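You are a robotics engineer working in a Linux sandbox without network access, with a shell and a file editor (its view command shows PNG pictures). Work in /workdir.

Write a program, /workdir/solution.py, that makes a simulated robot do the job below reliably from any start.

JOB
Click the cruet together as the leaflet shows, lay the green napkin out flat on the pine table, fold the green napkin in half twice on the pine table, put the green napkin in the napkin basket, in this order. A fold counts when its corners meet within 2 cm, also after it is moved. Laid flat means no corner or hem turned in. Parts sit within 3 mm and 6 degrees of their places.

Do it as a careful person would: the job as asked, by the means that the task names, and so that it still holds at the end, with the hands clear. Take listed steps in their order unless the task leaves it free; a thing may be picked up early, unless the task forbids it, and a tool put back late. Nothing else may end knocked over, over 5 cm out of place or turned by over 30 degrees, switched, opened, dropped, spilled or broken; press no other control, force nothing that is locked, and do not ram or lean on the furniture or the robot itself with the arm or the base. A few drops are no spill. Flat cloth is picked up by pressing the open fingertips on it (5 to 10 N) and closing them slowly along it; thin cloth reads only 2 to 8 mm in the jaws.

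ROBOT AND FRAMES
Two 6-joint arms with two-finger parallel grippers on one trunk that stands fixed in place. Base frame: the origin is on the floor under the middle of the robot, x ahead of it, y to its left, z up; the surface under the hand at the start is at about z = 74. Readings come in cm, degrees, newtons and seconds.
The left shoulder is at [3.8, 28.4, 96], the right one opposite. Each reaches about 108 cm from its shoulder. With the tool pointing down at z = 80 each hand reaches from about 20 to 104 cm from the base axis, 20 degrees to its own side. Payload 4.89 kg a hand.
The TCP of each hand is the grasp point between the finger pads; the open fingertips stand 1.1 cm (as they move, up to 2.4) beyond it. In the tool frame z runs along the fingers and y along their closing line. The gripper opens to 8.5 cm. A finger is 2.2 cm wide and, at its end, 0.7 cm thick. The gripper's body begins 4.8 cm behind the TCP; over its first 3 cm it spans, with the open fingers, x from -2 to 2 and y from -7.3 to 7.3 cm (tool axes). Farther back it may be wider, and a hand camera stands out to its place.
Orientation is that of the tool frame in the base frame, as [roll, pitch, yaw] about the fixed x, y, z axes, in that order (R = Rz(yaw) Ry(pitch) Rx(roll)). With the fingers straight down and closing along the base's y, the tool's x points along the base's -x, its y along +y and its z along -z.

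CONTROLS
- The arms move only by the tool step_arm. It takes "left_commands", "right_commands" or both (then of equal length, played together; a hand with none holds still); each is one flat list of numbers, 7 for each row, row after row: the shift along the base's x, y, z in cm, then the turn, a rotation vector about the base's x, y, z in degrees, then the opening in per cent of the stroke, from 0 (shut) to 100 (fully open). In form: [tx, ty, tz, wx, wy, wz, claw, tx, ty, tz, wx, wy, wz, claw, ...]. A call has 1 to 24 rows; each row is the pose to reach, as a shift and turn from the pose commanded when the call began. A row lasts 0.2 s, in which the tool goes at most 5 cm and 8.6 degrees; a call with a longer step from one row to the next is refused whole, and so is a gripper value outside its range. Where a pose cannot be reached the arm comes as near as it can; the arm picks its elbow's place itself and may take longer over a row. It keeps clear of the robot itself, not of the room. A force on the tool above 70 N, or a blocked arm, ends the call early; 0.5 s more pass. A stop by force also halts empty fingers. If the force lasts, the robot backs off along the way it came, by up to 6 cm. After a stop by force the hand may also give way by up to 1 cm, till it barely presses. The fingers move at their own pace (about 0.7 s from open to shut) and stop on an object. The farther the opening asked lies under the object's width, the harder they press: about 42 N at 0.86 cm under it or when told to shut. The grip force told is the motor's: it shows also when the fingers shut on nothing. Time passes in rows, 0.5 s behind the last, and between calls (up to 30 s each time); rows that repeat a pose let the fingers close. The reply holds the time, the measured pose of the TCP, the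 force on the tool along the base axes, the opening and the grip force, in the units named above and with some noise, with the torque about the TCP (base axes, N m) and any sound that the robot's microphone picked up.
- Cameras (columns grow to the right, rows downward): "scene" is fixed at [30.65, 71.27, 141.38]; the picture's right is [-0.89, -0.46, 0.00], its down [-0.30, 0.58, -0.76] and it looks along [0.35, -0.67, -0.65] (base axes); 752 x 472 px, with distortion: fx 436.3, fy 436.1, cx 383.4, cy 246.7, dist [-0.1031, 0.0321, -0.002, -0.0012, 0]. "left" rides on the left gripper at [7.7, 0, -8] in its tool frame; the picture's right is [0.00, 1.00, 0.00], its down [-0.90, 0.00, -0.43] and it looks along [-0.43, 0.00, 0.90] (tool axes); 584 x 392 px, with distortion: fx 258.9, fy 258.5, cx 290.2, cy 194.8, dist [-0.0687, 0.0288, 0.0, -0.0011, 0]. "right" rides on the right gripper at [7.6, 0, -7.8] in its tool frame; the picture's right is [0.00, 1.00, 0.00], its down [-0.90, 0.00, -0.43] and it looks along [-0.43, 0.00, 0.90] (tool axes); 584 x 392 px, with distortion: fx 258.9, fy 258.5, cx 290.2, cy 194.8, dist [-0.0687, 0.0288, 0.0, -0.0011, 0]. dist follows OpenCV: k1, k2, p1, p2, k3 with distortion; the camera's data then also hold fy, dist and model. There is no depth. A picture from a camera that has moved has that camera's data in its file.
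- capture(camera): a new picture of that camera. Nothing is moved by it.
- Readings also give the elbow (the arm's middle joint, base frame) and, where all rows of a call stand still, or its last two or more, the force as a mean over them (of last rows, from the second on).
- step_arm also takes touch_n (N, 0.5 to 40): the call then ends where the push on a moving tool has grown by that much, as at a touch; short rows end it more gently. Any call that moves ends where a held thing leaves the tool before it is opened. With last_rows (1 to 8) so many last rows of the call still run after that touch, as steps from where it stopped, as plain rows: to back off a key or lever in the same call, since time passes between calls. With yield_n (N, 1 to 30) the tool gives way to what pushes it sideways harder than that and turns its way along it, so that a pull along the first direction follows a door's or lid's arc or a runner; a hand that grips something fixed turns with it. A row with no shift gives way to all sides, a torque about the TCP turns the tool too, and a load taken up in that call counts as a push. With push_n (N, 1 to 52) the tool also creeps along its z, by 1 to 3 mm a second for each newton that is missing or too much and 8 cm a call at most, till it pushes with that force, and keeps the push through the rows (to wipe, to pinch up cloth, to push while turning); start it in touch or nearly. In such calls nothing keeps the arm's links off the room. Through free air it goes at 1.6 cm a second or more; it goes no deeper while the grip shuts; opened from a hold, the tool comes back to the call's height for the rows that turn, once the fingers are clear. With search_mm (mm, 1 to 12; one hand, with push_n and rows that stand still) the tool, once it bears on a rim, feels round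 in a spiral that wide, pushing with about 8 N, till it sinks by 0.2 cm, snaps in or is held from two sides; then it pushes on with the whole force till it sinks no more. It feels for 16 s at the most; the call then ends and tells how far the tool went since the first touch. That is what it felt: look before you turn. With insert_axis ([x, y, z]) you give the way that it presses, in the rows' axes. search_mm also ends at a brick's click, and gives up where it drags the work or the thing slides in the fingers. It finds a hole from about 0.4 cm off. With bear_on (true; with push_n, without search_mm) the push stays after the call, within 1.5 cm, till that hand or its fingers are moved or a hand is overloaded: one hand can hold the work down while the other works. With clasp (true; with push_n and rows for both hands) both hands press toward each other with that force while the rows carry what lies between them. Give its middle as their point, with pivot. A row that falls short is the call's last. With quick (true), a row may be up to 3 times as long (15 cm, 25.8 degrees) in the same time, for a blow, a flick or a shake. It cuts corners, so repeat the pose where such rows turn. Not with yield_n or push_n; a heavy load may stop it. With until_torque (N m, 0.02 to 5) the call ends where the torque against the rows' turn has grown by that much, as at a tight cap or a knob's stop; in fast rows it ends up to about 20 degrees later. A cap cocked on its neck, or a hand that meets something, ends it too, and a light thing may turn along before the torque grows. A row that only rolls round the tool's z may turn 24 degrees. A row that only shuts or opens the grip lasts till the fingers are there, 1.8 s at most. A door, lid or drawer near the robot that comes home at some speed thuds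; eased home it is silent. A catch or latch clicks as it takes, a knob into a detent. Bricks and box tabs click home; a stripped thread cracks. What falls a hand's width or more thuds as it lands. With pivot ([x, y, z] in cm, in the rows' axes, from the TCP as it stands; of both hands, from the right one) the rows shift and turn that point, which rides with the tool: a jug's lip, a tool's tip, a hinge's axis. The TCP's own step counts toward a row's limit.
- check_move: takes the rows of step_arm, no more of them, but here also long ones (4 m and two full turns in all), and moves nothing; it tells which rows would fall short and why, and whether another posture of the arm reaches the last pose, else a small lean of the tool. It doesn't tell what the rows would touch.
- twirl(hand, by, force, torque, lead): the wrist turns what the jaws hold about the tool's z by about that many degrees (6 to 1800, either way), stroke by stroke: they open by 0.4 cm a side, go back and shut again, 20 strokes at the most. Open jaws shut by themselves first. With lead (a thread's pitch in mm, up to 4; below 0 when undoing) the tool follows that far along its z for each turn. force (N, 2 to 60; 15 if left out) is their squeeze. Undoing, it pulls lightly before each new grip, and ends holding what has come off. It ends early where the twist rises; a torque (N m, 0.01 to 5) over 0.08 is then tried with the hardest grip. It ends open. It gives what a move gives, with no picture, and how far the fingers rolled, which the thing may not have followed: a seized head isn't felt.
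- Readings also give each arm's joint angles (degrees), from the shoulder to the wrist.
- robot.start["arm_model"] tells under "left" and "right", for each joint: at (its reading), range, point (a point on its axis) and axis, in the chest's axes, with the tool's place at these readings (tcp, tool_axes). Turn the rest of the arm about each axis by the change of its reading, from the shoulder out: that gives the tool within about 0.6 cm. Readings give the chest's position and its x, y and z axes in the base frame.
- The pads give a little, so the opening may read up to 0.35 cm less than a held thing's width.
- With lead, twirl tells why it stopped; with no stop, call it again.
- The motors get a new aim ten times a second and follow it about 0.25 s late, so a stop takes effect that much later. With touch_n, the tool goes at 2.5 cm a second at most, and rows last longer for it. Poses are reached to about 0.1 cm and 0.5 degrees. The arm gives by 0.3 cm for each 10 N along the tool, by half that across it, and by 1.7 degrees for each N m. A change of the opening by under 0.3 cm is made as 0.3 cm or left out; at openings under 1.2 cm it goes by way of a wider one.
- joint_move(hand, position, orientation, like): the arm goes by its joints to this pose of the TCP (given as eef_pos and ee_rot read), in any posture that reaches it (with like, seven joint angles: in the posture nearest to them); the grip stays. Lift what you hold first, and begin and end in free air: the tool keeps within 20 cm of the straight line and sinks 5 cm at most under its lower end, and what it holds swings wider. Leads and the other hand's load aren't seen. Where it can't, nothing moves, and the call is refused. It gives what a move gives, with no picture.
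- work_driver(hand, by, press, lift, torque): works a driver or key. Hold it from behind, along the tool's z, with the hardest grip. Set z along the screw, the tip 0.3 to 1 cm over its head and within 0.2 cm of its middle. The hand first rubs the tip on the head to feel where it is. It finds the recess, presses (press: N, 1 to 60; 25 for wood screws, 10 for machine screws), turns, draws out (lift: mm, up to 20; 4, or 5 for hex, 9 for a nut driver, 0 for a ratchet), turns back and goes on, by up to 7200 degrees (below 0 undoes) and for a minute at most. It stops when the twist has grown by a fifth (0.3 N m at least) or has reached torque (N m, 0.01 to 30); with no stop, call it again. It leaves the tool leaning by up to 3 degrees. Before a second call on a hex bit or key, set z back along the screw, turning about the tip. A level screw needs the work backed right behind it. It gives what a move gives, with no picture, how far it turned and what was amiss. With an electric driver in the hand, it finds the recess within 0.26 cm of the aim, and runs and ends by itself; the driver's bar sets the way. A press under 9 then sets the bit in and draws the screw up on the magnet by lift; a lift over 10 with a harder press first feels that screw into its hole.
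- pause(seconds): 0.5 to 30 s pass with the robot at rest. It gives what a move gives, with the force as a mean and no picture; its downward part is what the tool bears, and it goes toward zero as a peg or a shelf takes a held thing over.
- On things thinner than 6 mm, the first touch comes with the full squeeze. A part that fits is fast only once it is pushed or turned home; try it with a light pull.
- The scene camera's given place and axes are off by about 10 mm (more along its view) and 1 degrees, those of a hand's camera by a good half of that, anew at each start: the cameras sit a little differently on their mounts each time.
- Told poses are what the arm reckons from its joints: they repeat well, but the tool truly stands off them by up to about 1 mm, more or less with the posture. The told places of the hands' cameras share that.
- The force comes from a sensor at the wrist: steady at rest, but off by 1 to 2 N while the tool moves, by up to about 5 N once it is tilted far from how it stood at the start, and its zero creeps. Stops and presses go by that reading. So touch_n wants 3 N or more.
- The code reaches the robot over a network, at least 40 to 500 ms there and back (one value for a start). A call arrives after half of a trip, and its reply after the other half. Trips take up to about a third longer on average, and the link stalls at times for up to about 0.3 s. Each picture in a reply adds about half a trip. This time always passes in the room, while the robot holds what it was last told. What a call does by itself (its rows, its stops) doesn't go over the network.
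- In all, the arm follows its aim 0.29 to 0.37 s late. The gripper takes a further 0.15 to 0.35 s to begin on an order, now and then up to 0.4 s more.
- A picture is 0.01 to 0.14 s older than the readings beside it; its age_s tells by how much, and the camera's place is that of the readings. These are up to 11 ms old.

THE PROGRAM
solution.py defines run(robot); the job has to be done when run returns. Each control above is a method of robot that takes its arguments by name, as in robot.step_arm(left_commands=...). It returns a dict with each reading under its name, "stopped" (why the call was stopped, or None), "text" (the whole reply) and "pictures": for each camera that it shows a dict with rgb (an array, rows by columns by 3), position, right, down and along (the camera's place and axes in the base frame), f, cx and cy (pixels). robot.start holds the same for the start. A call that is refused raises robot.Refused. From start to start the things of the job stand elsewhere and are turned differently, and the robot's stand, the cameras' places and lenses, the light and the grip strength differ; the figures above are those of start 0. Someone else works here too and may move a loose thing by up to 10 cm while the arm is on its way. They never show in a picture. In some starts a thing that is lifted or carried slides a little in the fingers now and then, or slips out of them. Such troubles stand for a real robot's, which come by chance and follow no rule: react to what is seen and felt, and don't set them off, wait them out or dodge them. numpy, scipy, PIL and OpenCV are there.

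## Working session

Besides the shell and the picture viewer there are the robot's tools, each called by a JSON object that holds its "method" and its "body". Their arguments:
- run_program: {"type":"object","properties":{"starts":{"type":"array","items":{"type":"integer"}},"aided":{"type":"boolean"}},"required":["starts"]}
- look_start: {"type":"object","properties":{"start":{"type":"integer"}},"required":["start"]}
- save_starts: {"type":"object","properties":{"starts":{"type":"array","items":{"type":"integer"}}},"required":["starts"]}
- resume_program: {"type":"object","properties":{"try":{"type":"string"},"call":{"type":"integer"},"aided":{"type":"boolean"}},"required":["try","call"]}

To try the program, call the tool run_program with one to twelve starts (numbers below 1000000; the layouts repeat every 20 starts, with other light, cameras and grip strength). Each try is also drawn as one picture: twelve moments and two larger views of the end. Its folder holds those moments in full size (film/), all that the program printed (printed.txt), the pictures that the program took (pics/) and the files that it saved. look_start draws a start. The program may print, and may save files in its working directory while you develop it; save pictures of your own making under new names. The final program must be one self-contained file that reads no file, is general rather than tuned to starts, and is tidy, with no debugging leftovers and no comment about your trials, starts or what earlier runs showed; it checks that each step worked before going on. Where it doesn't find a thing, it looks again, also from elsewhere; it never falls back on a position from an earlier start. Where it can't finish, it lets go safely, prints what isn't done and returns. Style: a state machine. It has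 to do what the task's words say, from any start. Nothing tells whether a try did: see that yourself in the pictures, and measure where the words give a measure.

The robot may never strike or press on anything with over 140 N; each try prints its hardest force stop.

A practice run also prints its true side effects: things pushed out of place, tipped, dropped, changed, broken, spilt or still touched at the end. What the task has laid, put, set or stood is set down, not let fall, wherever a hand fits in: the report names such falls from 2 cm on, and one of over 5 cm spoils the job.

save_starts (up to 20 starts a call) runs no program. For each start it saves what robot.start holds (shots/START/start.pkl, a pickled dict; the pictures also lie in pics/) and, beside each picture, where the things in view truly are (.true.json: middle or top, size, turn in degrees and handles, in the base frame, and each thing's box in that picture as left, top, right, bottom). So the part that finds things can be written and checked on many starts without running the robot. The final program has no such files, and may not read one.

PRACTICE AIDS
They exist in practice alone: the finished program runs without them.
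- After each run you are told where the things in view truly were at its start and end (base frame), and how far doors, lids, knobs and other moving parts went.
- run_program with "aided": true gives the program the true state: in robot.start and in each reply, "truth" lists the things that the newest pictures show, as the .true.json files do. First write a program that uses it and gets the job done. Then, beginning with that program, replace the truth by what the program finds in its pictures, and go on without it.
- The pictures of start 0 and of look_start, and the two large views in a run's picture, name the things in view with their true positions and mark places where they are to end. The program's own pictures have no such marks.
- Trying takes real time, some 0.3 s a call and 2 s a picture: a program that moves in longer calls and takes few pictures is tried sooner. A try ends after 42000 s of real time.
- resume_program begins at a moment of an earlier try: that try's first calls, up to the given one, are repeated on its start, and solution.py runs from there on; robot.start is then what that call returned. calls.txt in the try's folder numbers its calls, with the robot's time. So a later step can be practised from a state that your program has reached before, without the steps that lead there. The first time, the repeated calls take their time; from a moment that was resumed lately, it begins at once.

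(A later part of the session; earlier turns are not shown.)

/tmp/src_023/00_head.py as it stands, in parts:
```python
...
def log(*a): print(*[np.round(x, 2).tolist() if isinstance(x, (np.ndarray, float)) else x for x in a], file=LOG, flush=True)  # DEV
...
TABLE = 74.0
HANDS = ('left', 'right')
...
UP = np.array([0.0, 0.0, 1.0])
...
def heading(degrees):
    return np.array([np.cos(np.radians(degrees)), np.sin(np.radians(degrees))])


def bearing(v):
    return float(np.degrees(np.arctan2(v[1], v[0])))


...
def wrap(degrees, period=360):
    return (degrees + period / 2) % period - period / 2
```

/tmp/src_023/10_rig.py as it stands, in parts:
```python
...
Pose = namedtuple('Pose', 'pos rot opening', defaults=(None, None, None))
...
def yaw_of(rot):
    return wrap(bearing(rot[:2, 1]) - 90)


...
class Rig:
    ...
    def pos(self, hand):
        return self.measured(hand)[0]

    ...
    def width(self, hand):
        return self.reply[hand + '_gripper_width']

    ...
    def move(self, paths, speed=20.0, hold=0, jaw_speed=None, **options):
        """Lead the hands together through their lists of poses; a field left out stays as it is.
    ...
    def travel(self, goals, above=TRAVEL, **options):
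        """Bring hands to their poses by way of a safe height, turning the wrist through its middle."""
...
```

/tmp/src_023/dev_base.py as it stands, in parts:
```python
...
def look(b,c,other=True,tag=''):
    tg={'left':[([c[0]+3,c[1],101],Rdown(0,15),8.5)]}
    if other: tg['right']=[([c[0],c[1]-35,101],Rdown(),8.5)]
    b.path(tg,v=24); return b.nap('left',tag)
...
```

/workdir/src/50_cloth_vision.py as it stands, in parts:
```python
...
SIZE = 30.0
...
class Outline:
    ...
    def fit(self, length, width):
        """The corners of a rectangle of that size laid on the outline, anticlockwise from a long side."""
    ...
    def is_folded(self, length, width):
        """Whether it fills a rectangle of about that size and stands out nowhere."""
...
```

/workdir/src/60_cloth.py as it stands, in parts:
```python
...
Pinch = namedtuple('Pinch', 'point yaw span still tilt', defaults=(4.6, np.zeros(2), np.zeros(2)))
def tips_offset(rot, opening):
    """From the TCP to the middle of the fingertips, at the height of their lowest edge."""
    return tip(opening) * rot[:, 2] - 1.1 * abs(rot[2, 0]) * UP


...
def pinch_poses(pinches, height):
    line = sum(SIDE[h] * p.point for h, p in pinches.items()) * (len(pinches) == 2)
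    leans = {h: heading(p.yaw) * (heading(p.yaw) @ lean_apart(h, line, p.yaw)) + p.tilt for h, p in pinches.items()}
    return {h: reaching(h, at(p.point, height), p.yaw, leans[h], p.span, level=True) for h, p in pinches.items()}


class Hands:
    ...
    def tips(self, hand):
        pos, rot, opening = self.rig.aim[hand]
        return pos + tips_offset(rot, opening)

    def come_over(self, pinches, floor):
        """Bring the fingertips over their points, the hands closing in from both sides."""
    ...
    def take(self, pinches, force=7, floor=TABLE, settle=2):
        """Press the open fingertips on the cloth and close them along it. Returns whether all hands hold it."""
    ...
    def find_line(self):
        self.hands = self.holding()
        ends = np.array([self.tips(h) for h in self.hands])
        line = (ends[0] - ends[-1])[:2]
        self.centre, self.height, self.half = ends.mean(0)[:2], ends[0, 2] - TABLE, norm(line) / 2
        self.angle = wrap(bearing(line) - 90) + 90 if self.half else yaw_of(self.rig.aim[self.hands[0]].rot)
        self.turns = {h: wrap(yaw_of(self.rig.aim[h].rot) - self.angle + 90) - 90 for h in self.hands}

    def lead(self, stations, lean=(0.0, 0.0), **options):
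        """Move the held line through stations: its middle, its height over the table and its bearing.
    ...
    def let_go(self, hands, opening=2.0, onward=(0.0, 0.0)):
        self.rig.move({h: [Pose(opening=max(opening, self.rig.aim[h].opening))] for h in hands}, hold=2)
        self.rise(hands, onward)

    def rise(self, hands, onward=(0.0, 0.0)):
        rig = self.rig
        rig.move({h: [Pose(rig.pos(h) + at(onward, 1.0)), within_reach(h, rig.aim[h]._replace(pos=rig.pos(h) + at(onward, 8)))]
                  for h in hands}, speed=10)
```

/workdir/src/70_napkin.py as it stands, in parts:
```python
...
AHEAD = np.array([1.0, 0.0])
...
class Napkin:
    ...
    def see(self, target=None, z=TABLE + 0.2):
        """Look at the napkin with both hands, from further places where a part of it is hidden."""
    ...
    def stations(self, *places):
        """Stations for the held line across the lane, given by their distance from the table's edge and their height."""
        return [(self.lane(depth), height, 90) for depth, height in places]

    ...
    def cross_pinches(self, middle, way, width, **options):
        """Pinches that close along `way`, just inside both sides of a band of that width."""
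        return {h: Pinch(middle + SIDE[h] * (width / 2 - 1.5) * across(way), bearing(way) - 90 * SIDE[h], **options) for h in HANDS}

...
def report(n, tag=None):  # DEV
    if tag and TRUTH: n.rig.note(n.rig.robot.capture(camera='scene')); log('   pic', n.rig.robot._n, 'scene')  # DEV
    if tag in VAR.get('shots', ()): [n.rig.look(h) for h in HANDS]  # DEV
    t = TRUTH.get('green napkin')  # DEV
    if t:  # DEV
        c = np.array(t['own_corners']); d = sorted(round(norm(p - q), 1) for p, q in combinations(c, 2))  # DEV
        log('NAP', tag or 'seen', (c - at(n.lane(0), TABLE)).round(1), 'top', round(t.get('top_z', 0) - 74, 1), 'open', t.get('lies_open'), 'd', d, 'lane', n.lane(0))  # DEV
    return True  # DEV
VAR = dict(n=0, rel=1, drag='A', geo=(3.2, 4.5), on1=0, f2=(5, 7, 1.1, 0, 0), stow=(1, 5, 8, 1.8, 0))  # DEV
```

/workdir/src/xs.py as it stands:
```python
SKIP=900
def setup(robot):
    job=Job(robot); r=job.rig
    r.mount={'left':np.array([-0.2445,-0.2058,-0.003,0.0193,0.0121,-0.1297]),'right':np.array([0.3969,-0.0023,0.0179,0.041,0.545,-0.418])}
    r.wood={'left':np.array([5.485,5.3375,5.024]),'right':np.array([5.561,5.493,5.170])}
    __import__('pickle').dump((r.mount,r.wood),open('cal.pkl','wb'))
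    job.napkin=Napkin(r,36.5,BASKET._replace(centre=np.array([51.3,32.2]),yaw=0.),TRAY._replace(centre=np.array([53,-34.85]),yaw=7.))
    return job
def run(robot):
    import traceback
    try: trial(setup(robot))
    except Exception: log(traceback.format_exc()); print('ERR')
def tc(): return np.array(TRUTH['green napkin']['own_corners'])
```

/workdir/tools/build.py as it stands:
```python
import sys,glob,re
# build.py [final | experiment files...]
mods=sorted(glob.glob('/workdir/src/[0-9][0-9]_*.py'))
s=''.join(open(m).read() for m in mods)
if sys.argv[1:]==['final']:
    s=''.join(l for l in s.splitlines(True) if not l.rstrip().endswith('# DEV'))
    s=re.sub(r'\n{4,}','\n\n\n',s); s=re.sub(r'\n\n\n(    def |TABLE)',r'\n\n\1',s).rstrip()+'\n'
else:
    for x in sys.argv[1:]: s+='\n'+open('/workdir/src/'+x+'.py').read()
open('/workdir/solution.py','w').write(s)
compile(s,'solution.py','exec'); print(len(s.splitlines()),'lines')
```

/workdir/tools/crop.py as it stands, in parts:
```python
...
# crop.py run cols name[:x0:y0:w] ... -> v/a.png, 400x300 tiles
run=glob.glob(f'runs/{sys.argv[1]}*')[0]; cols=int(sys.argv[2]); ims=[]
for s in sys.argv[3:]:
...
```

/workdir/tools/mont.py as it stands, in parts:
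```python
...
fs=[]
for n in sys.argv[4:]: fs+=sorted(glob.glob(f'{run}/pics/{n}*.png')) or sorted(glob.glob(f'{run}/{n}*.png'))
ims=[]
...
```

View /workdir/v/a.png

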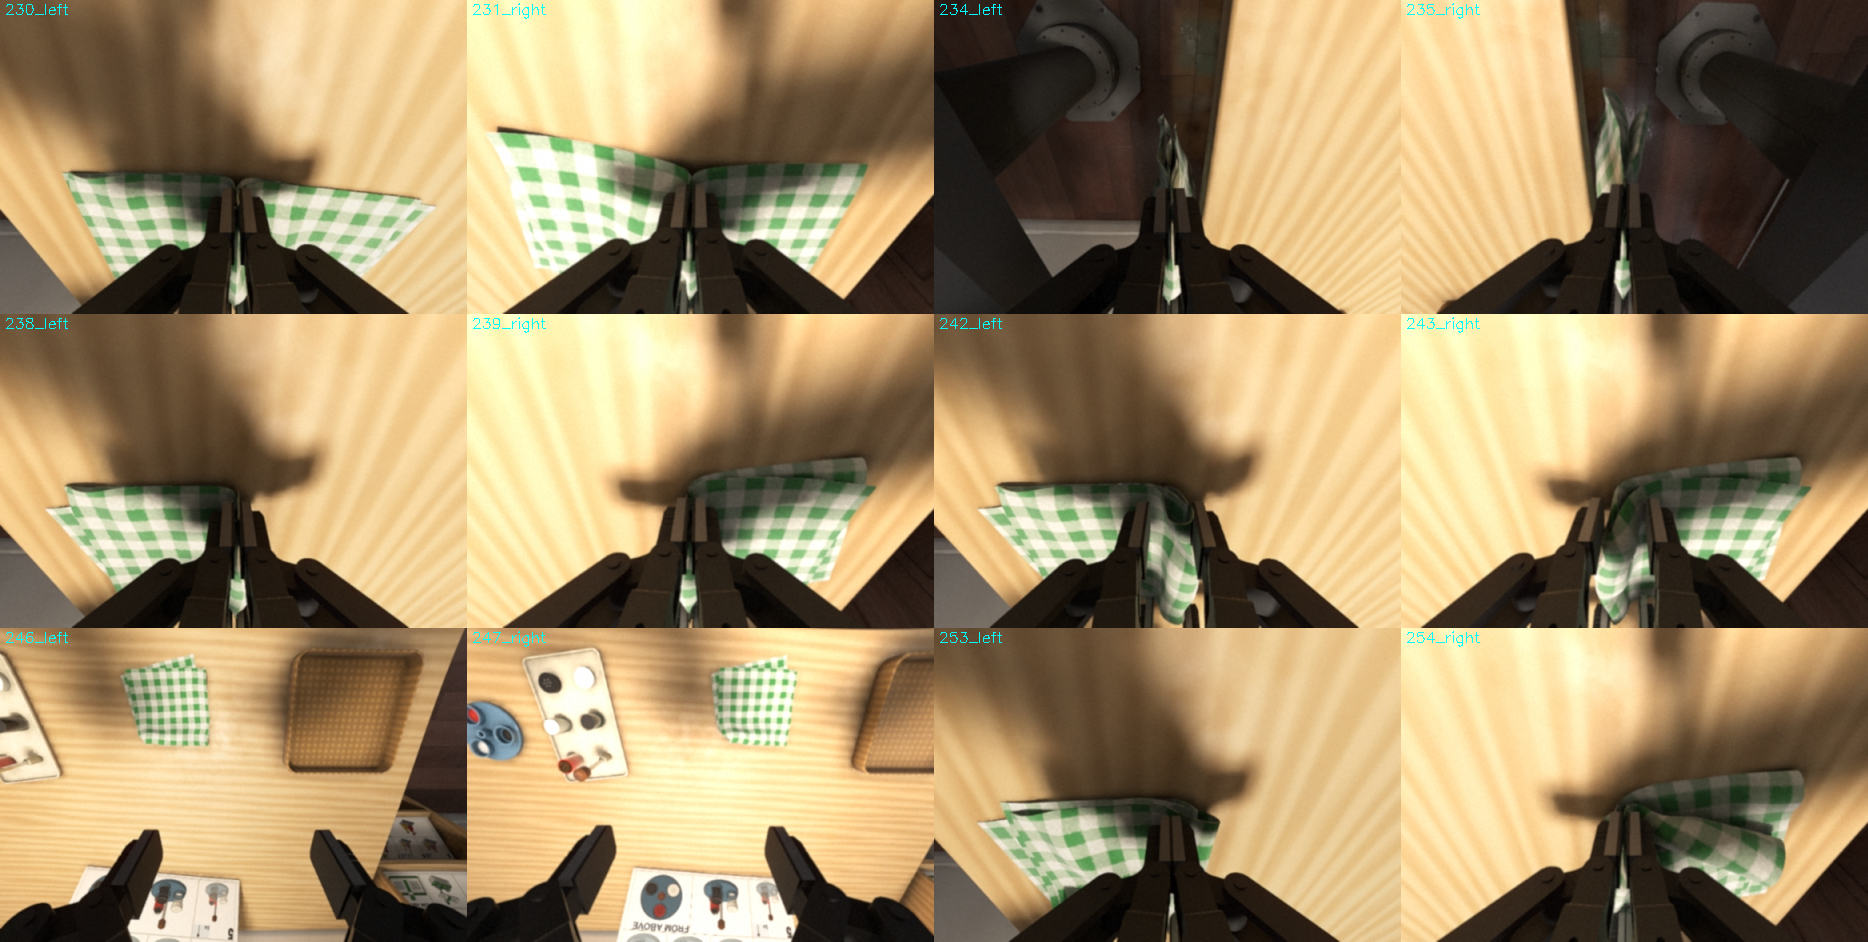

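```bash
cd /workdir && cat >> src/xs.py <<'E'
def tq(r,tag): log('  TQ',tag,*[(h[0],r.reply[h+'_torque'],r.reply[h+'_ee_rot']) for h in HANDS])
def staged(n,pinches,force,stages):
    r=n.rig; hands=n.hands; hands.pinches=pinches; before=tc()
    hands.come_over(pinches,TABLE); r.move({h:[p] for h,p in pinch_poses(pinches,TABLE+.9).items()},speed=5,hold=2); tq(r,'free')
    r.move({h:[Pose()] for h in HANDS},hold=7,push_n=force); tq(r,'pressed')
    for o in stages:
        r.move({h:[Pose(opening=o)] for h in HANDS},jaw_speed=3.0,push_n=force); tq(r,o)
        r.look('left'); log('  MOVED',(tc()-before)[:,:2])
    r.move({h:[Pose(opening=0.)] for h in HANDS}); r.move({h:[Pose(r.pos(h)+.8*UP)] for h in HANDS},speed=5,hold=2)
    report(n,'gathered'); hands.find_line(); d=tc()-before; log('  MOVED',d[:,:2]); return d
E
cat > src/x21.py <<'E'
def trial(job):
    n=job.napkin; r=n.rig; hands=n.hands
    VAR.update(shots=('gathered','laid','released','regripped'))
    n.see(); strip=n.outline.fit(SIZE,SIZE/2); way=heading(wrap(bearing(strip[1]-strip[0]),180))
    d=staged(n,n.cross_pinches(strip.mean(0),way,n.outline.extent[1],span=5.4),11,(4.4,3.2,2.0,0.55))
    if np.abs(d[:,0]).min()<0.8 or len(hands.hands)<2: return
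    hands.lead([(hands.centre,14,hands.angle),*n.stations((-3.5,14),(-3.5,5))],speed=14,hold=1); report(n,'hanging')
    hands.lead(n.stations((3,3.5),(13,2.0),(18,0.6)),speed=10); report(n,'laid')
    held={h:r.aim[h] for h in HANDS}
    r.move({h:[Pose(opening=2.0)] for h in HANDS},hold=2); report(n,'released'); hands.rise(HANDS)
    n.see(z=TABLE+.5).is_folded(15,15)
    r.travel({h:Pose(p.pos+8*UP,p.rot,5.0) for h,p in held.items()},hold=0)
    r.move({h:[Pose(p.pos)] for h,p in held.items()},speed=8,hold=1)
    r.move({h:[Pose(p.pos+.2*UP,None,0.7)] for h,p in held.items()},hold=1); r.move({h:[Pose(opening=0.0)] for h in HANDS},hold=1)
    report(n,'regripped'); hands.find_line()
    if len(hands.hands)<2: return
    angle=90+wrap(n.basket.yaw,90); way,centre=heading(angle-90),n.basket.centre
    hands.lead([(hands.centre-2*way,7,hands.angle),(hands.centre-5*way,18,hands.angle),(centre-13*way,18,angle),(centre-13*way,12,angle)],speed=14,hold=1); report(n,'hanging')
    hands.lead([(centre+d*way,l,angle) for d,l in ((-7,7),(0,5),(4.5,1.6))],speed=8); report(n,'laid')
    hands.let_go(HANDS,2.0,2.0*way)
    n.see(n.basket.centre+[4,-4],TABLE+1).is_folded(15,15)
E
python3 tools/build.py xs x21
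```

```text
1672 lines
```

{"method": "resume_program", "body": {"try": "024_start3", "call": 178, "aided": true}}

```text
start 3: the program ran to its end; ended at 376 s after 20 calls; force stops 0; side effects: check napkin is still touched; picture: runs/026_start3/film.png
truly, at the start (base frame, cm): cruet stand middle [53.6, -14.8, 75.5], turned 118.0 degrees; cruet salt pot middle [53.5, -38.4, 76.9], turned -83.0 degrees; cruet pepper pot middle [52.7, -31.6, 76.9], turned -83.0 degrees; pick holder middle [60.9, -37.4, 77.1], turned -83.0 degrees; cruet handle middle [60.1, -30.7, 80.4], turned -83.0 degrees; white cruet top middle [45.2, -32.5, 75.1], turned -83.0 degrees; black cruet top middle [46.0, -39.3, 75.1], turned -83.0 degrees; green napkin middle [52.0, 8.2, 75.6], its own corners [[62.2, 11.2, 75.0], [58.3, 0.2, 74.1], [56.8, 0.4, 77.2], [37.0, 13.9, 74.1]], 38% lying open; pine table top [77.5, -20.5, 74.0], turned -90.0 degrees; linen basket top [51.7, 32.5, 74.5], turned -90.0 degrees; cruet tray middle [53.1, -35.0, 75.7], turned -83.0 degrees; napkin basket middle [51.7, 32.5, 76.0], turned -90.0 degrees
truly, at the end (base frame, cm): green napkin middle [54.3, -8.1, 74.3], its own corners [[69.5, -4.3, 74.1], [42.1, -0.1, 74.1], [42.6, 0.1, 74.1], [66.8, -1.8, 74.1]], 46% lying open; pine table top [77.5, -20.5, 74.0], turned -90.0 degrees; linen basket top [51.7, 32.5, 74.5], turned -90.0 degrees; cruet tray middle [53.1, -35.0, 75.7], turned -83.0 degrees; napkin basket middle [51.7, 32.5, 76.0], turned -90.0 degrees
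```

```bash
cd /workdir; cat runs/026_start3/log.txt | grep -v -E '^box|pic' | cut -c1-170; ls runs/026_start3/pics | grep png | tr '\n' ' '
```

```text
#2 t=348.9 l [56.19, 11.37, 108.25] F[0.2, -0.6, 0.2] w8.53 g0.1 r [56.22, -12.56, 108.22] F[0.1, -0.4, 1.3] w8.53 g0.1   
NAP seen [[32.5, -0.8, 0.1], [3.0, -0.5, 0.2], [3.1, -0.3, 0.3], [32.1, -0.2, 0.1]] top 1.5 open 0.51 d [0.2, 0.7, 29.0, 29.1, 29.4, 29.5] lane [36.5, -0.6]
#5 t=354.2 l [53.75, 4.52, 87.99] F[0.1, 0.4, 0.3] w5.45 g0.1 r [53.86, -20.98, 88.01] F[-0.2, -0.4, 1.3] w5.39 g0.0   
#6 t=356.0 l [53.78, -2.28, 81.13] F[0.3, 0.5, 0.0] w5.45 g0.0 r [53.88, -14.13, 81.08] F[-1.5, -1.1, 0.6] w5.39 g0.1   
#7 t=358.3 l [53.79, -2.26, 77.01] F[0.1, -0.2, 0.5] w5.45 g0.0 r [53.9, -14.14, 77.03] F[-1.7, -1.2, 0.8] w5.39 g0.0   
  TQ free ('l', [0.02, 0.02, 0.0], [-179.9, 5.8, 90.4]) ('r', [0.16, -0.23, -0.01], [179.8, 5.9, -89.8])
#8 t=360.8 l [53.86, -2.4, 76.27] F[-1.4, 1.8, 11.2] w5.51 g2.1 r [53.94, -14.03, 76.25] F[-1.5, -0.6, 10.2] w5.48 g2.0 push_n  
  TQ pressed ('l', [0.1, 0.22, -0.01], [-179.7, 5.7, 90.4]) ('r', [-0.05, -0.14, 0.0], [-179.9, 5.8, -89.7])
#9 t=363.7 l [53.79, -2.46, 76.47] F[-1.2, -0.7, 11.4] w4.44 g3.4 r [53.95, -14.02, 76.43] F[-0.7, -0.5, 11.2] w4.52 g1.4 push_n  
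  TQ 4.4 ('l', [0.05, 0.37, 0.01], [-179.9, 5.8, 90.3]) ('r', [0.02, -0.17, -0.01], [180.0, 5.8, -89.7])
  MOVED [[-0.5, 0.1], [0.6, 0.0], [0.6, -0.1], [-0.5, -0.2]]
#11 t=366.0 l [53.82, -2.43, 76.59] F[-0.2, -0.7, 12.3] w3.19 g1.1 r [54.02, -14.01, 76.61] F[0.4, 0.1, 11.3] w3.25 g2.4 push_n  
  TQ 3.2 ('l', [0.1, 0.31, -0.01], [-179.8, 5.8, 90.4]) ('r', [-0.05, -0.24, -0.03], [-179.6, 6.0, -89.7])
  MOVED [[-0.7, 0.1], [1.1, -0.1], [1.1, -0.3], [-1.2, 0.1]]
#13 t=368.8 l [53.84, -2.4, 76.67] F[0.0, 0.0, 11.7] w2.0 g1.0 r [54.03, -14.01, 76.67] F[0.2, -0.7, 11.8] w2.0 g1.9 push_n  
  TQ 2.0 ('l', [0.03, 0.24, -0.01], [-179.9, 6.2, 90.4]) ('r', [0.04, -0.3, -0.03], [-179.6, 6.2, -89.6])
  MOVED [[-0.4, -0.7], [1.6, -0.2], [1.7, -0.4], [-1.6, -0.3]]
#15 t=372.0 l [53.83, -2.43, 76.68] F[-2.6, -1.5, 11.2] w0.61 g1.7 r [53.92, -14.03, 76.68] F[-0.8, 1.7, 9.8] w0.61 g2.3 push_n  
  TQ 0.55 ('l', [0.07, 0.19, 0.01], [-179.9, 5.8, 90.5]) ('r', [0.05, -0.03, -0.02], [-179.8, 5.9, -89.6])
  MOVED [[0.1, -2.1], [2.2, 0.1], [2.4, -0.1], [-2.1, -0.5]]
#17 t=373.7 l [53.83, -2.42, 76.68] F[-1.3, -1.3, 10.9] w0.32 g29.8 r [53.94, -14.02, 76.68] F[0.9, -0.1, 8.6] w0.2 g28.9   
#18 t=375.4 l [53.76, -2.42, 77.3] F[0.1, -0.2, 0.9] w0.23 g29.7 r [53.86, -14.0, 77.24] F[-1.0, -0.6, 0.8] w0.2 g29.4   
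NAP gathered [[33.0, -3.7, 0.1], [5.6, 0.5, 0.1], [6.1, 0.7, 0.1], [30.3, -1.2, 0.1]] top 2.5 open 0.46 d [0.5, 3.7, 24.3, 24.8, 27.3, 27.7] lane [36.5, -0.6]
  MOVED [[0.5, -2.9], [2.6, 1.0], [3.0, 1.0], [-1.8, -1.0]]
219_left.png 220_right.png 227_left.png 229_left.png 231_left.png 233_left.png 236_scene.png 237_left.png 238_right.png 
```

```bash
cd /workdir; python3 - <<'E'
import cv2,numpy as np
ims=[cv2.resize(cv2.imread(f'runs/026_start3/pics/{n}.png')[170:392],None,fx=1.5,fy=1.5,interpolation=cv2.INTER_CUBIC) for n in ('227_left','229_left','231_left','233_left','237_left','238_right')]
cv2.imwrite('v/a.png',np.vstack([np.hstack(ims[i:i+2]) for i in (0,2,4)]))
E
```

```text
(no output)
```

View /workdir/v/a.png

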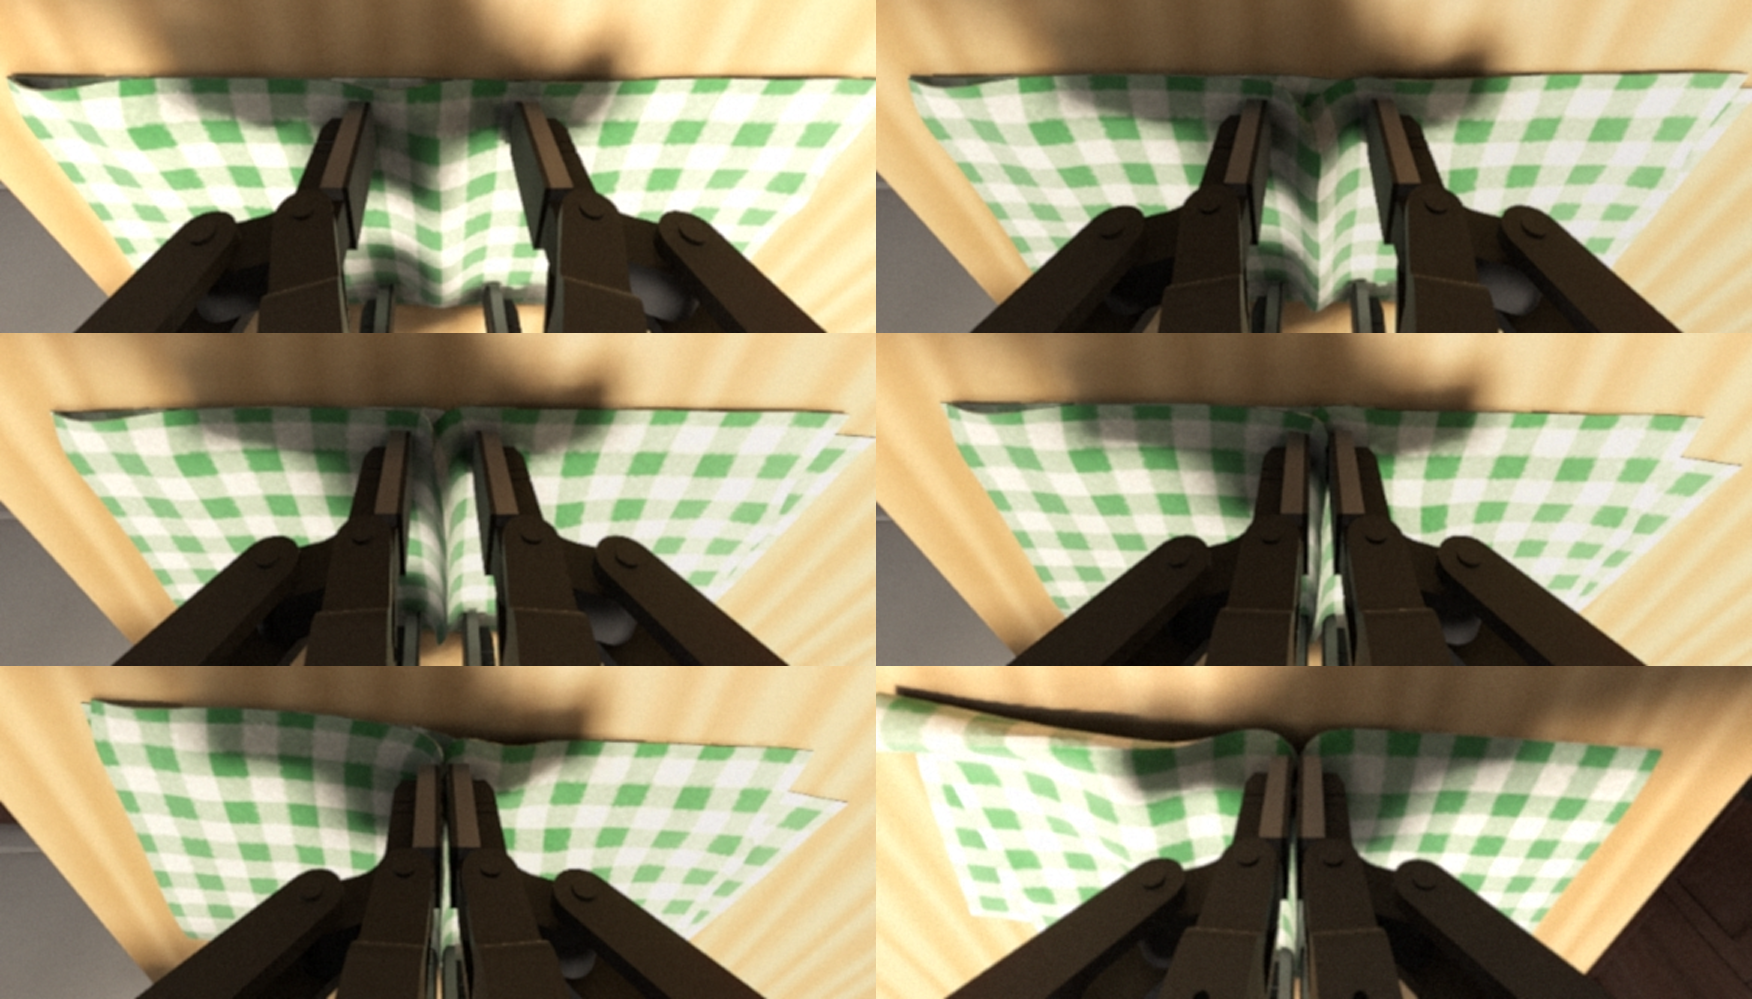

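```bash
cd /workdir && cat >> src/xs.py <<'E'
def twophase(n,pinches,force,gather,rise,diag=True):
    r=n.rig; hands=n.hands; hands.pinches=pinches; before=tc()
    def mv():
        if diag: r.look('left'); log('  MOVED',(tc()-before)[:,:2])
    hands.come_over(pinches,TABLE); r.move({h:[p] for h,p in pinch_poses(pinches,TABLE+.6).items()},speed=5,hold=1)
    r.move({h:[Pose()] for h in HANDS},hold=6,push_n=force)
    r.move({h:[Pose(opening=p.span-gather)] for h,p in pinches.items()},jaw_speed=2.5,push_n=force); mv()
    z=np.mean([(r.pos(h)+tips_offset(r.aim[h].rot,r.width(h)))[2] for h in HANDS]); log('Z',z); z+=rise
    span=pinches['left'].span-gather
    def poses(o): return pinch_poses({h:p._replace(span=o) for h,p in pinches.items()},z)
    r.move({h:[poses(o)[h] for o in (span,span,span-.8,span-1.6,2.0)] for h in HANDS},jaw_speed=4.0); mv()
    r.move({h:[poses(.55)[h]] for h in HANDS},jaw_speed=4.0,hold=1)
    r.move({h:[Pose(opening=0.)] for h in HANDS}); r.move({h:[Pose(r.pos(h)+.8*UP)] for h in HANDS},speed=5,hold=2)
    report(n,'gathered'); hands.find_line(); d=tc()-before; log('  MOVED',d[:,:2]); return d
E
sed -e "s/    d=staged(.*/    mid=strip.mean(0); mid+=way*((tc().mean(0)[:2]-mid)@way); log('BIAS',strip.mean(0)-mid); d=twophase(n,n.cross_pinches(mid,way,n.outline.extent[1],span=6.0),10,1.5,.35)/" src/x21.py > src/x22.py; python3 tools/build.py xs x22
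```

```text
1686 lines
```

{"method": "resume_program", "body": {"try": "024_start3", "call": 178, "aided": true}}

```text
start 3: the program ran to its end; ended at 406 s after 38 calls; force stops 0; side effects: check napkin is still touched; picture: runs/027_start3/film.png
truly, at the start (base frame, cm): cruet stand middle [53.6, -14.8, 75.5], turned 118.0 degrees; cruet salt pot middle [53.5, -38.4, 76.9], turned -83.0 degrees; cruet pepper pot middle [52.7, -31.6, 76.9], turned -83.0 degrees; pick holder middle [60.9, -37.4, 77.1], turned -83.0 degrees; cruet handle middle [60.1, -30.7, 80.4], turned -83.0 degrees; white cruet top middle [45.2, -32.5, 75.1], turned -83.0 degrees; black cruet top middle [46.0, -39.3, 75.1], turned -83.0 degrees; green napkin middle [52.0, 8.2, 75.6], its own corners [[62.2, 11.2, 75.0], [58.3, 0.2, 74.1], [56.8, 0.4, 77.2], [37.0, 13.9, 74.1]], 38% lying open; pine table top [77.5, -20.5, 74.0], turned -90.0 degrees; linen basket top [51.7, 32.5, 74.5], turned -90.0 degrees; cruet tray middle [53.1, -35.0, 75.7], turned -83.0 degrees; napkin basket middle [51.7, 32.5, 76.0], turned -90.0 degrees
truly, at the end (base frame, cm): cruet stand middle [55.1, -53.6, 75.5], turned 114.0 degrees; green napkin middle [48.1, 1.1, 74.3], its own corners [[42.1, 9.0, 74.2], [42.1, 8.3, 74.3], [42.7, 8.5, 74.4], [43.5, 9.5, 74.1]], 26% lying open; pine table top [77.5, -20.5, 74.0], turned -90.0 degrees; linen basket top [51.7, 32.5, 74.5], turned -90.0 degrees; napkin basket middle [51.7, 32.5, 76.0], turned -90.0 degrees
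```

```bash
cd /workdir; cat runs/027_start3/log.txt | grep -v -E '^box|pic' | cut -c1-170; ls runs/027_start3/pics | grep png | tr '\n' ' '
```

```text
#2 t=348.9 l [56.19, 11.37, 108.25] F[0.2, -0.6, 0.2] w8.53 g0.1 r [56.22, -12.56, 108.22] F[0.1, -0.4, 1.3] w8.53 g0.1   
NAP seen [[32.5, -0.8, 0.1], [3.0, -0.5, 0.2], [3.1, -0.3, 0.3], [32.1, -0.2, 0.1]] top 1.5 open 0.51 d [0.2, 0.7, 29.0, 29.1, 29.4, 29.5] lane [36.5, -0.6]
BIAS [-0.35, -0.0]
#5 t=353.9 l [54.19, 4.49, 87.87] F[-0.1, 0.2, 0.1] w6.03 g0.1 r [54.23, -20.94, 87.85] F[-0.9, -0.5, 1.5] w6.0 g0.0   
#6 t=355.8 l [54.15, -2.24, 80.99] F[0.5, 0.0, 0.3] w6.03 g0.0 r [54.23, -14.16, 80.96] F[-0.6, -0.3, 0.9] w6.0 g0.1   
#7 t=357.8 l [54.19, -2.28, 76.53] F[0.3, -0.1, 0.2] w6.03 g0.2 r [54.21, -14.14, 76.58] F[-1.6, -1.1, 0.9] w6.0 g0.0   
#8 t=360.0 l [54.27, -2.38, 76.12] F[0.2, 2.0, 10.7] w6.12 g2.3 r [54.25, -14.08, 76.15] F[-1.7, -2.0, 9.9] w6.12 g3.1 push_n  
#9 t=362.9 l [54.25, -2.43, 76.42] F[-0.5, -1.0, 10.4] w4.52 g1.4 r [54.27, -14.09, 76.42] F[-2.9, -0.4, 11.8] w4.52 g2.1 push_n  
  MOVED [[-0.8, 0.4], [0.9, 0.1], [0.9, 0.0], [-0.8, 0.1]]
Z 74.15
#11 t=364.4 l [54.1, -2.17, 76.6] F[-0.2, -0.3, 1.3] w3.48 g1.2 r [54.09, -14.19, 76.7] F[-0.4, -0.5, 0.5] w3.51 g0.1  stopped in row 2 (right hand): the held thing left 
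  MOVED [[-1.3, 0.9], [1.2, 0.9], [1.3, 0.7], [-1.3, 0.6]]
#13 t=366.1 l [54.25, -2.26, 77.21] F[0.6, -0.2, 3.2] w0.61 g16.2 r [54.23, -14.18, 76.99] F[-0.4, 0.0, 0.4] w0.43 g0.1   
#14 t=372.0 l [54.25, -2.27, 77.21] F[0.6, 0.0, 3.3] w0.61 g15.8 r [54.23, -14.18, 77.0] F[-0.4, -0.3, 0.1] w0.09 g29.3   
#15 t=373.6 l [54.22, -2.23, 78.02] F[0.3, -0.5, 0.2] w0.35 g29.8 r [54.24, -14.18, 77.81] F[-1.4, -0.4, 0.7] w0.09 g30.6   
NAP gathered [[27.7, 3.5, 0.1], [5.7, 1.3, 0.1], [6.0, 1.4, 0.2], [27.4, 3.4, 0.2]] top 3.5 open 0.46 d [0.3, 0.3, 21.5, 21.8, 21.8, 22.1] lane [36.5, -0.6]
  MOVED [[-4.8, 4.3], [2.7, 1.8], [2.9, 1.7], [-4.7, 3.6]]
#19 t=379.1 l [33.03, 5.33, 81.45] F[0.1, 0.0, 0.2] w0.35 g30.2 r [33.03, -6.59, 81.5] F[-1.2, -0.4, 0.7] w0.09 g29.6   
NAP hanging [[-3.2, 9.2, -8.1], [-4.0, 8.4, -7.7], [-4.1, 9.0, -6.8], [-3.2, 9.7, -6.4]] top 6.9 open 0.07 d [1.1, 1.2, 1.2, 1.6, 1.8, 2.0] lane [36.5, -0.6]
#21 t=382.9 l [54.61, 5.27, 77.3] F[-1.6, -0.3, 4.6] w0.35 g29.7 r [54.53, -6.61, 77.15] F[-1.9, -0.7, 1.4] w0.09 g29.6   
NAP laid [[6.3, 9.9, 0.1], [6.2, 9.1, 0.3], [6.8, 9.3, 0.5], [8.0, 10.2, 0.1]] top 2.8 open 0.26 d [0.7, 0.8, 0.9, 1.6, 1.7, 2.1] lane [36.5, -0.6]
#25 t=386.6 l [54.59, 5.3, 77.39] F[-0.4, -0.2, -0.3] w2.03 g0.1 r [54.51, -6.6, 77.12] F[-1.5, -0.7, 0.3] w1.97 g0.0   
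NAP released [[6.3, 10.0, 0.1], [6.1, 9.3, 0.3], [6.7, 9.4, 0.4], [7.9, 10.4, 0.1]] top 3.2 open 0.27 d [0.6, 0.8, 0.8, 1.6, 1.6, 2.1] lane [36.5, -0.6]
#29 t=389.3 l [54.61, 5.26, 85.37] F[0.1, -0.2, 0.1] w2.03 g0.0 r [54.48, -6.62, 85.17] F[-0.9, -0.4, 0.4] w1.97 g0.1   
#30 t=393.1 l [56.19, 11.4, 108.25] F[0.1, -0.1, -0.7] w8.53 g0.1 r [56.2, -12.6, 108.28] F[-0.5, 0.0, 0.3] w8.53 g0.0   
NAP seen [[6.3, 10.0, 0.1], [6.1, 9.3, 0.3], [6.7, 9.4, 0.4], [7.9, 10.4, 0.1]] top 2.2 open 0.27 d [0.6, 0.8, 0.8, 1.6, 1.6, 2.1] lane [36.5, -0.6]
FOLDED? [15.07, 14.4] [15.79, 14.64] 0.95
#33 t=398.4 l [54.53, 5.3, 85.04] F[0.4, 0.1, -0.3] w5.05 g0.0 r [54.47, -6.6, 85.13] F[-1.2, -0.3, 0.3] w5.05 g0.0   
#34 t=400.5 l [54.54, 5.37, 77.11] F[0.0, -0.5, 0.3] w5.05 g0.1 r [54.53, -6.59, 77.12] F[-0.6, -0.5, 0.9] w5.05 g0.0   
#35 t=402.4 l [54.54, 5.34, 77.37] F[-0.1, -0.7, 2.0] w0.43 g12.7 r [54.53, -6.59, 77.31] F[-1.1, -0.3, 0.6] w0.75 g0.1   
#36 t=404.6 l [54.52, 5.35, 77.29] F[0.2, -0.2, 0.3] w0.35 g30.4 r [54.53, -6.59, 77.31] F[-0.9, -0.2, 0.5] w0.0 g23.8   
NAP regripped [[5.6, 9.6, 0.2], [5.6, 8.9, 0.3], [6.2, 9.1, 0.4], [7.0, 10.1, 0.1]] top 2.3 open 0.26 d [0.6, 0.7, 0.8, 1.3, 1.5, 1.9] lane [36.5, -0.6]
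219_left.png 220_right.png 227_left.png 229_left.png 233_scene.png 234_left.png 235_right.png 237_scene.png 239_scene.png 240_left.png 241_right.png 243_scene.png 244_left.png 245_right.png 248_left.png 249_right.png 254_scene.png 255_left.png 256_right.png 
```

```bash
cd /workdir && cat > tools/rows.py <<'E'
import cv2,numpy as np,sys,glob
# rows.py run cols scale names... lower part of hand pictures
run=glob.glob(f'runs/{sys.argv[1]}*')[0]; c=int(sys.argv[2]); s=float(sys.argv[3]); ims=[]
for n in sys.argv[4:]:
    im=cv2.imread(sorted(glob.glob(f'{run}/pics/{n}*.png'))[0]); im=im[:262] if n.endswith('_') else im[130:392]
    im=cv2.resize(im,None,fx=s,fy=s,interpolation=cv2.INTER_CUBIC); cv2.putText(im,n,(4,14),0,.5,(255,255,0),1); ims.append(im)
while len(ims)%c: ims.append(ims[0]*0)
cv2.imwrite('v/a.png',np.vstack([np.hstack(ims[i:i+c]) for i in range(0,len(ims),c)]))
E
python3 tools/rows.py 027 3 1.0 227 229 234 235 240 241 244 245 248_ 255 256 249_
```

```text
(no output)
```

View /workdir/v/a.png

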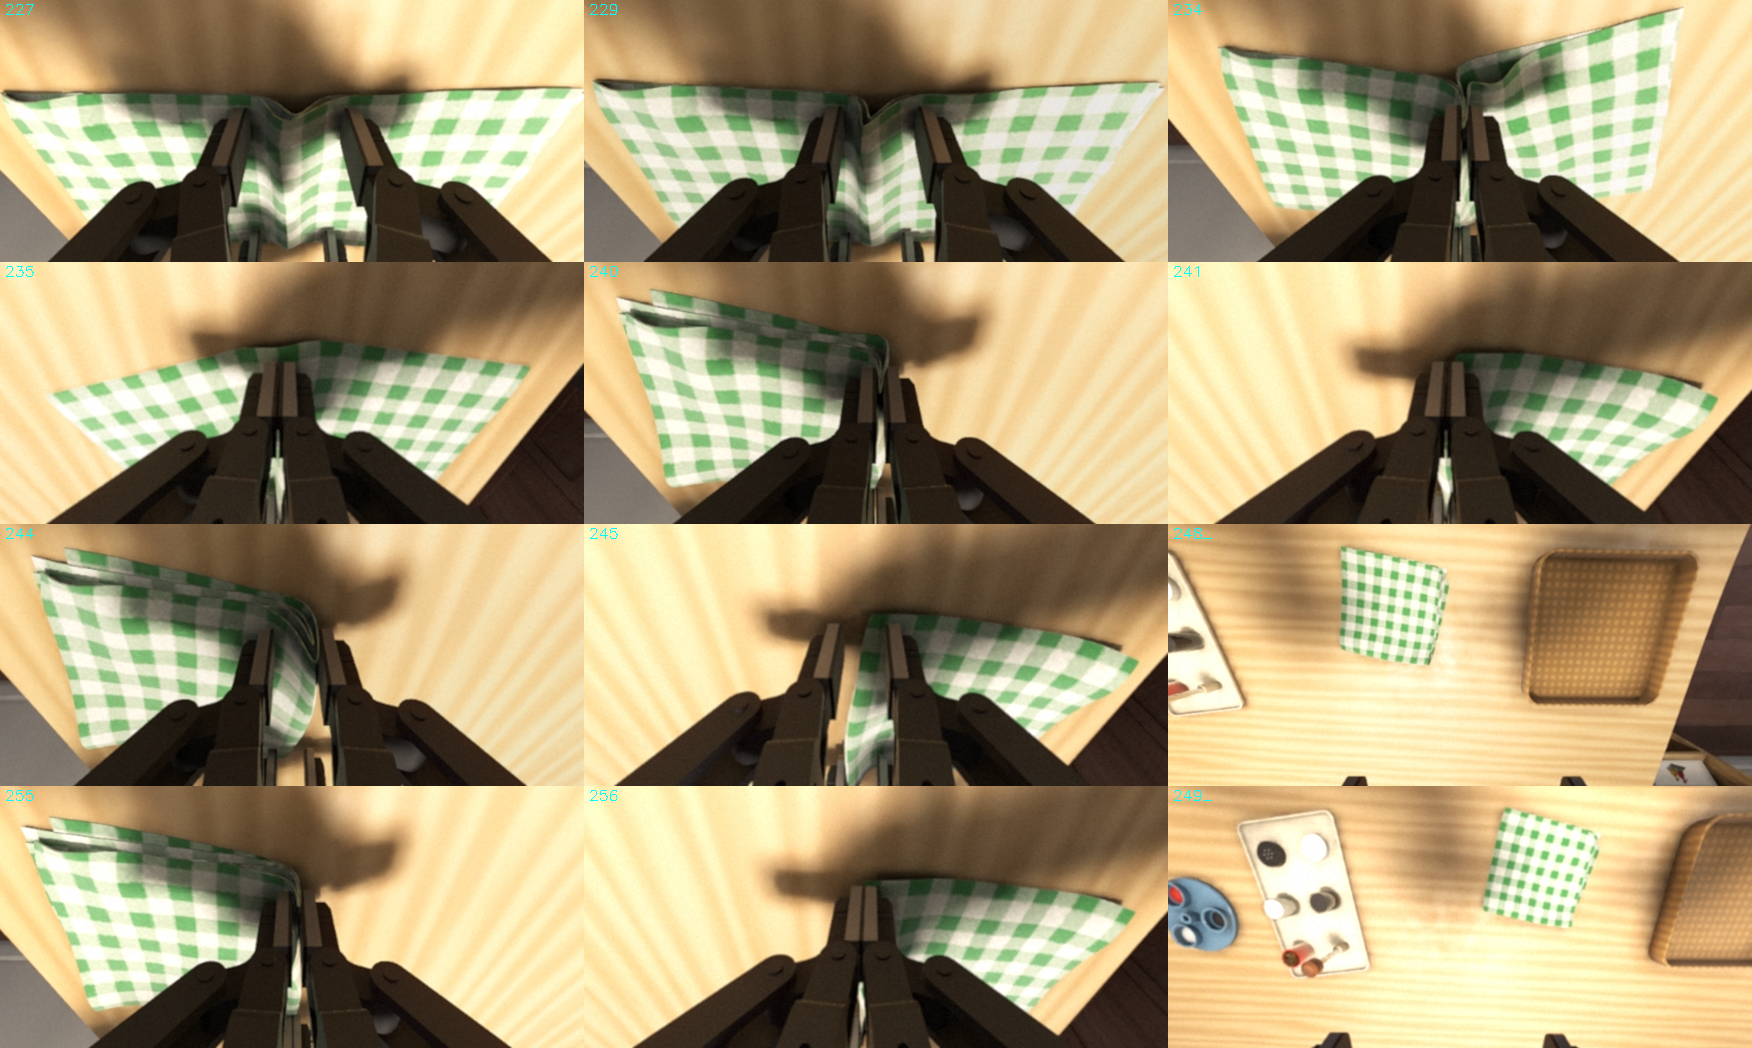

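```bash
cd /workdir
cat > src/x23.py <<'E'
def trial(job):
    n=job.napkin; r=n.rig; hands=n.hands
    VAR.update(shots=('gathered','laid','released','regripped'))
    n.see(); strip=n.outline.fit(SIZE,SIZE/2); way=heading(wrap(bearing(strip[1]-strip[0]),180))
    mid=strip.mean(0); mid+=way*((tc().mean(0)[:2]-mid)@way)
    d=staged(n,n.cross_pinches(mid,way,n.outline.extent[1],span=6.0),10,(3.4,2.0,0.55))
    if np.abs(d[:,0]).min()<0.8 or len(hands.hands)<2: return
    hands.lead([(hands.centre,14,hands.angle),*n.stations((-3.5,14),(-3.5,5))],speed=14,hold=1); report(n,'hanging')
    hands.lead(n.stations((3,3.5),(13,2.0),(18,0.7)),speed=10); report(n,'laid')
    held={h:hands.tips(h)[:2] for h in HANDS}; yaws={h:yaw_of(r.aim[h].rot) for h in HANDS}
    r.move({h:[Pose(opening=1.5)] for h in HANDS},hold=2); report(n,'released'); hands.rise(HANDS)
    n.see(z=TABLE+.5).is_folded(15,15)
    if not hands.take({h:Pinch(held[h]+1.3*AHEAD,yaws[h],4.4,-AHEAD,-7*AHEAD) for h in HANDS},4,TABLE+.2,3): return
    report(n,'regripped')
    angle=90+wrap(n.basket.yaw,90); way,centre=heading(angle-90),n.basket.centre
    hands.lead([(hands.centre-2*way,7,hands.angle),(hands.centre-5*way,18,hands.angle),(centre-13*way,18,angle),(centre-13*way,12,angle)],speed=14,hold=1); report(n,'hanging')
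    hands.lead([(centre+d*way,l,angle) for d,l in ((-7,7),(0,5),(4.5,1.6))],speed=8); report(n,'laid')
    hands.let_go(HANDS,2.0,2.0*way)
    n.see(n.basket.centre+[4,-4],TABLE+1).is_folded(15,15)
E
python3 tools/build.py xs x23
```

```text
1684 lines
```

{"method": "resume_program", "body": {"try": "024_start3", "call": 178, "aided": true}}

```text
start 3: the program ran to its end; ended at 428 s after 54 calls; force stops 0; side effects: none; picture: runs/028_start3/film.png
truly, at the start (base frame, cm): cruet stand middle [53.6, -14.8, 75.5], turned 118.0 degrees; cruet salt pot middle [53.5, -38.4, 76.9], turned -83.0 degrees; cruet pepper pot middle [52.7, -31.6, 76.9], turned -83.0 degrees; pick holder middle [60.9, -37.4, 77.1], turned -83.0 degrees; cruet handle middle [60.1, -30.7, 80.4], turned -83.0 degrees; white cruet top middle [45.2, -32.5, 75.1], turned -83.0 degrees; black cruet top middle [46.0, -39.3, 75.1], turned -83.0 degrees; green napkin middle [52.0, 8.2, 75.6], its own corners [[62.2, 11.2, 75.0], [58.3, 0.2, 74.1], [56.8, 0.4, 77.2], [37.0, 13.9, 74.1]], 38% lying open; pine table top [77.5, -20.5, 74.0], turned -90.0 degrees; linen basket top [51.7, 32.5, 74.5], turned -90.0 degrees; cruet tray middle [53.1, -35.0, 75.7], turned -83.0 degrees; napkin basket middle [51.7, 32.5, 76.0], turned -90.0 degrees
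truly, at the end (base frame, cm): cruet stand middle [55.1, -53.6, 75.5], turned 114.0 degrees; cruet pepper pot middle [52.7, -31.6, 76.9], turned -83.0 degrees; pick holder middle [60.9, -37.4, 77.1], turned -83.0 degrees; cruet handle middle [60.1, -30.7, 80.4], turned -83.0 degrees; white cruet top middle [45.2, -32.5, 75.1], turned -83.0 degrees; black cruet top middle [46.0, -39.3, 75.1], turned -83.0 degrees; green napkin middle [48.0, 28.9, 75.7], its own corners [[42.9, 15.9, 76.4], [38.9, 25.0, 76.6], [43.8, 39.9, 74.6], [42.9, 39.2, 74.6]], 35% lying open; pine table top [77.5, -20.5, 74.0], turned -90.0 degrees; linen basket top [51.7, 32.5, 74.5], turned -90.0 degrees; napkin basket middle [51.7, 32.5, 76.0], turned -90.0 degrees
```

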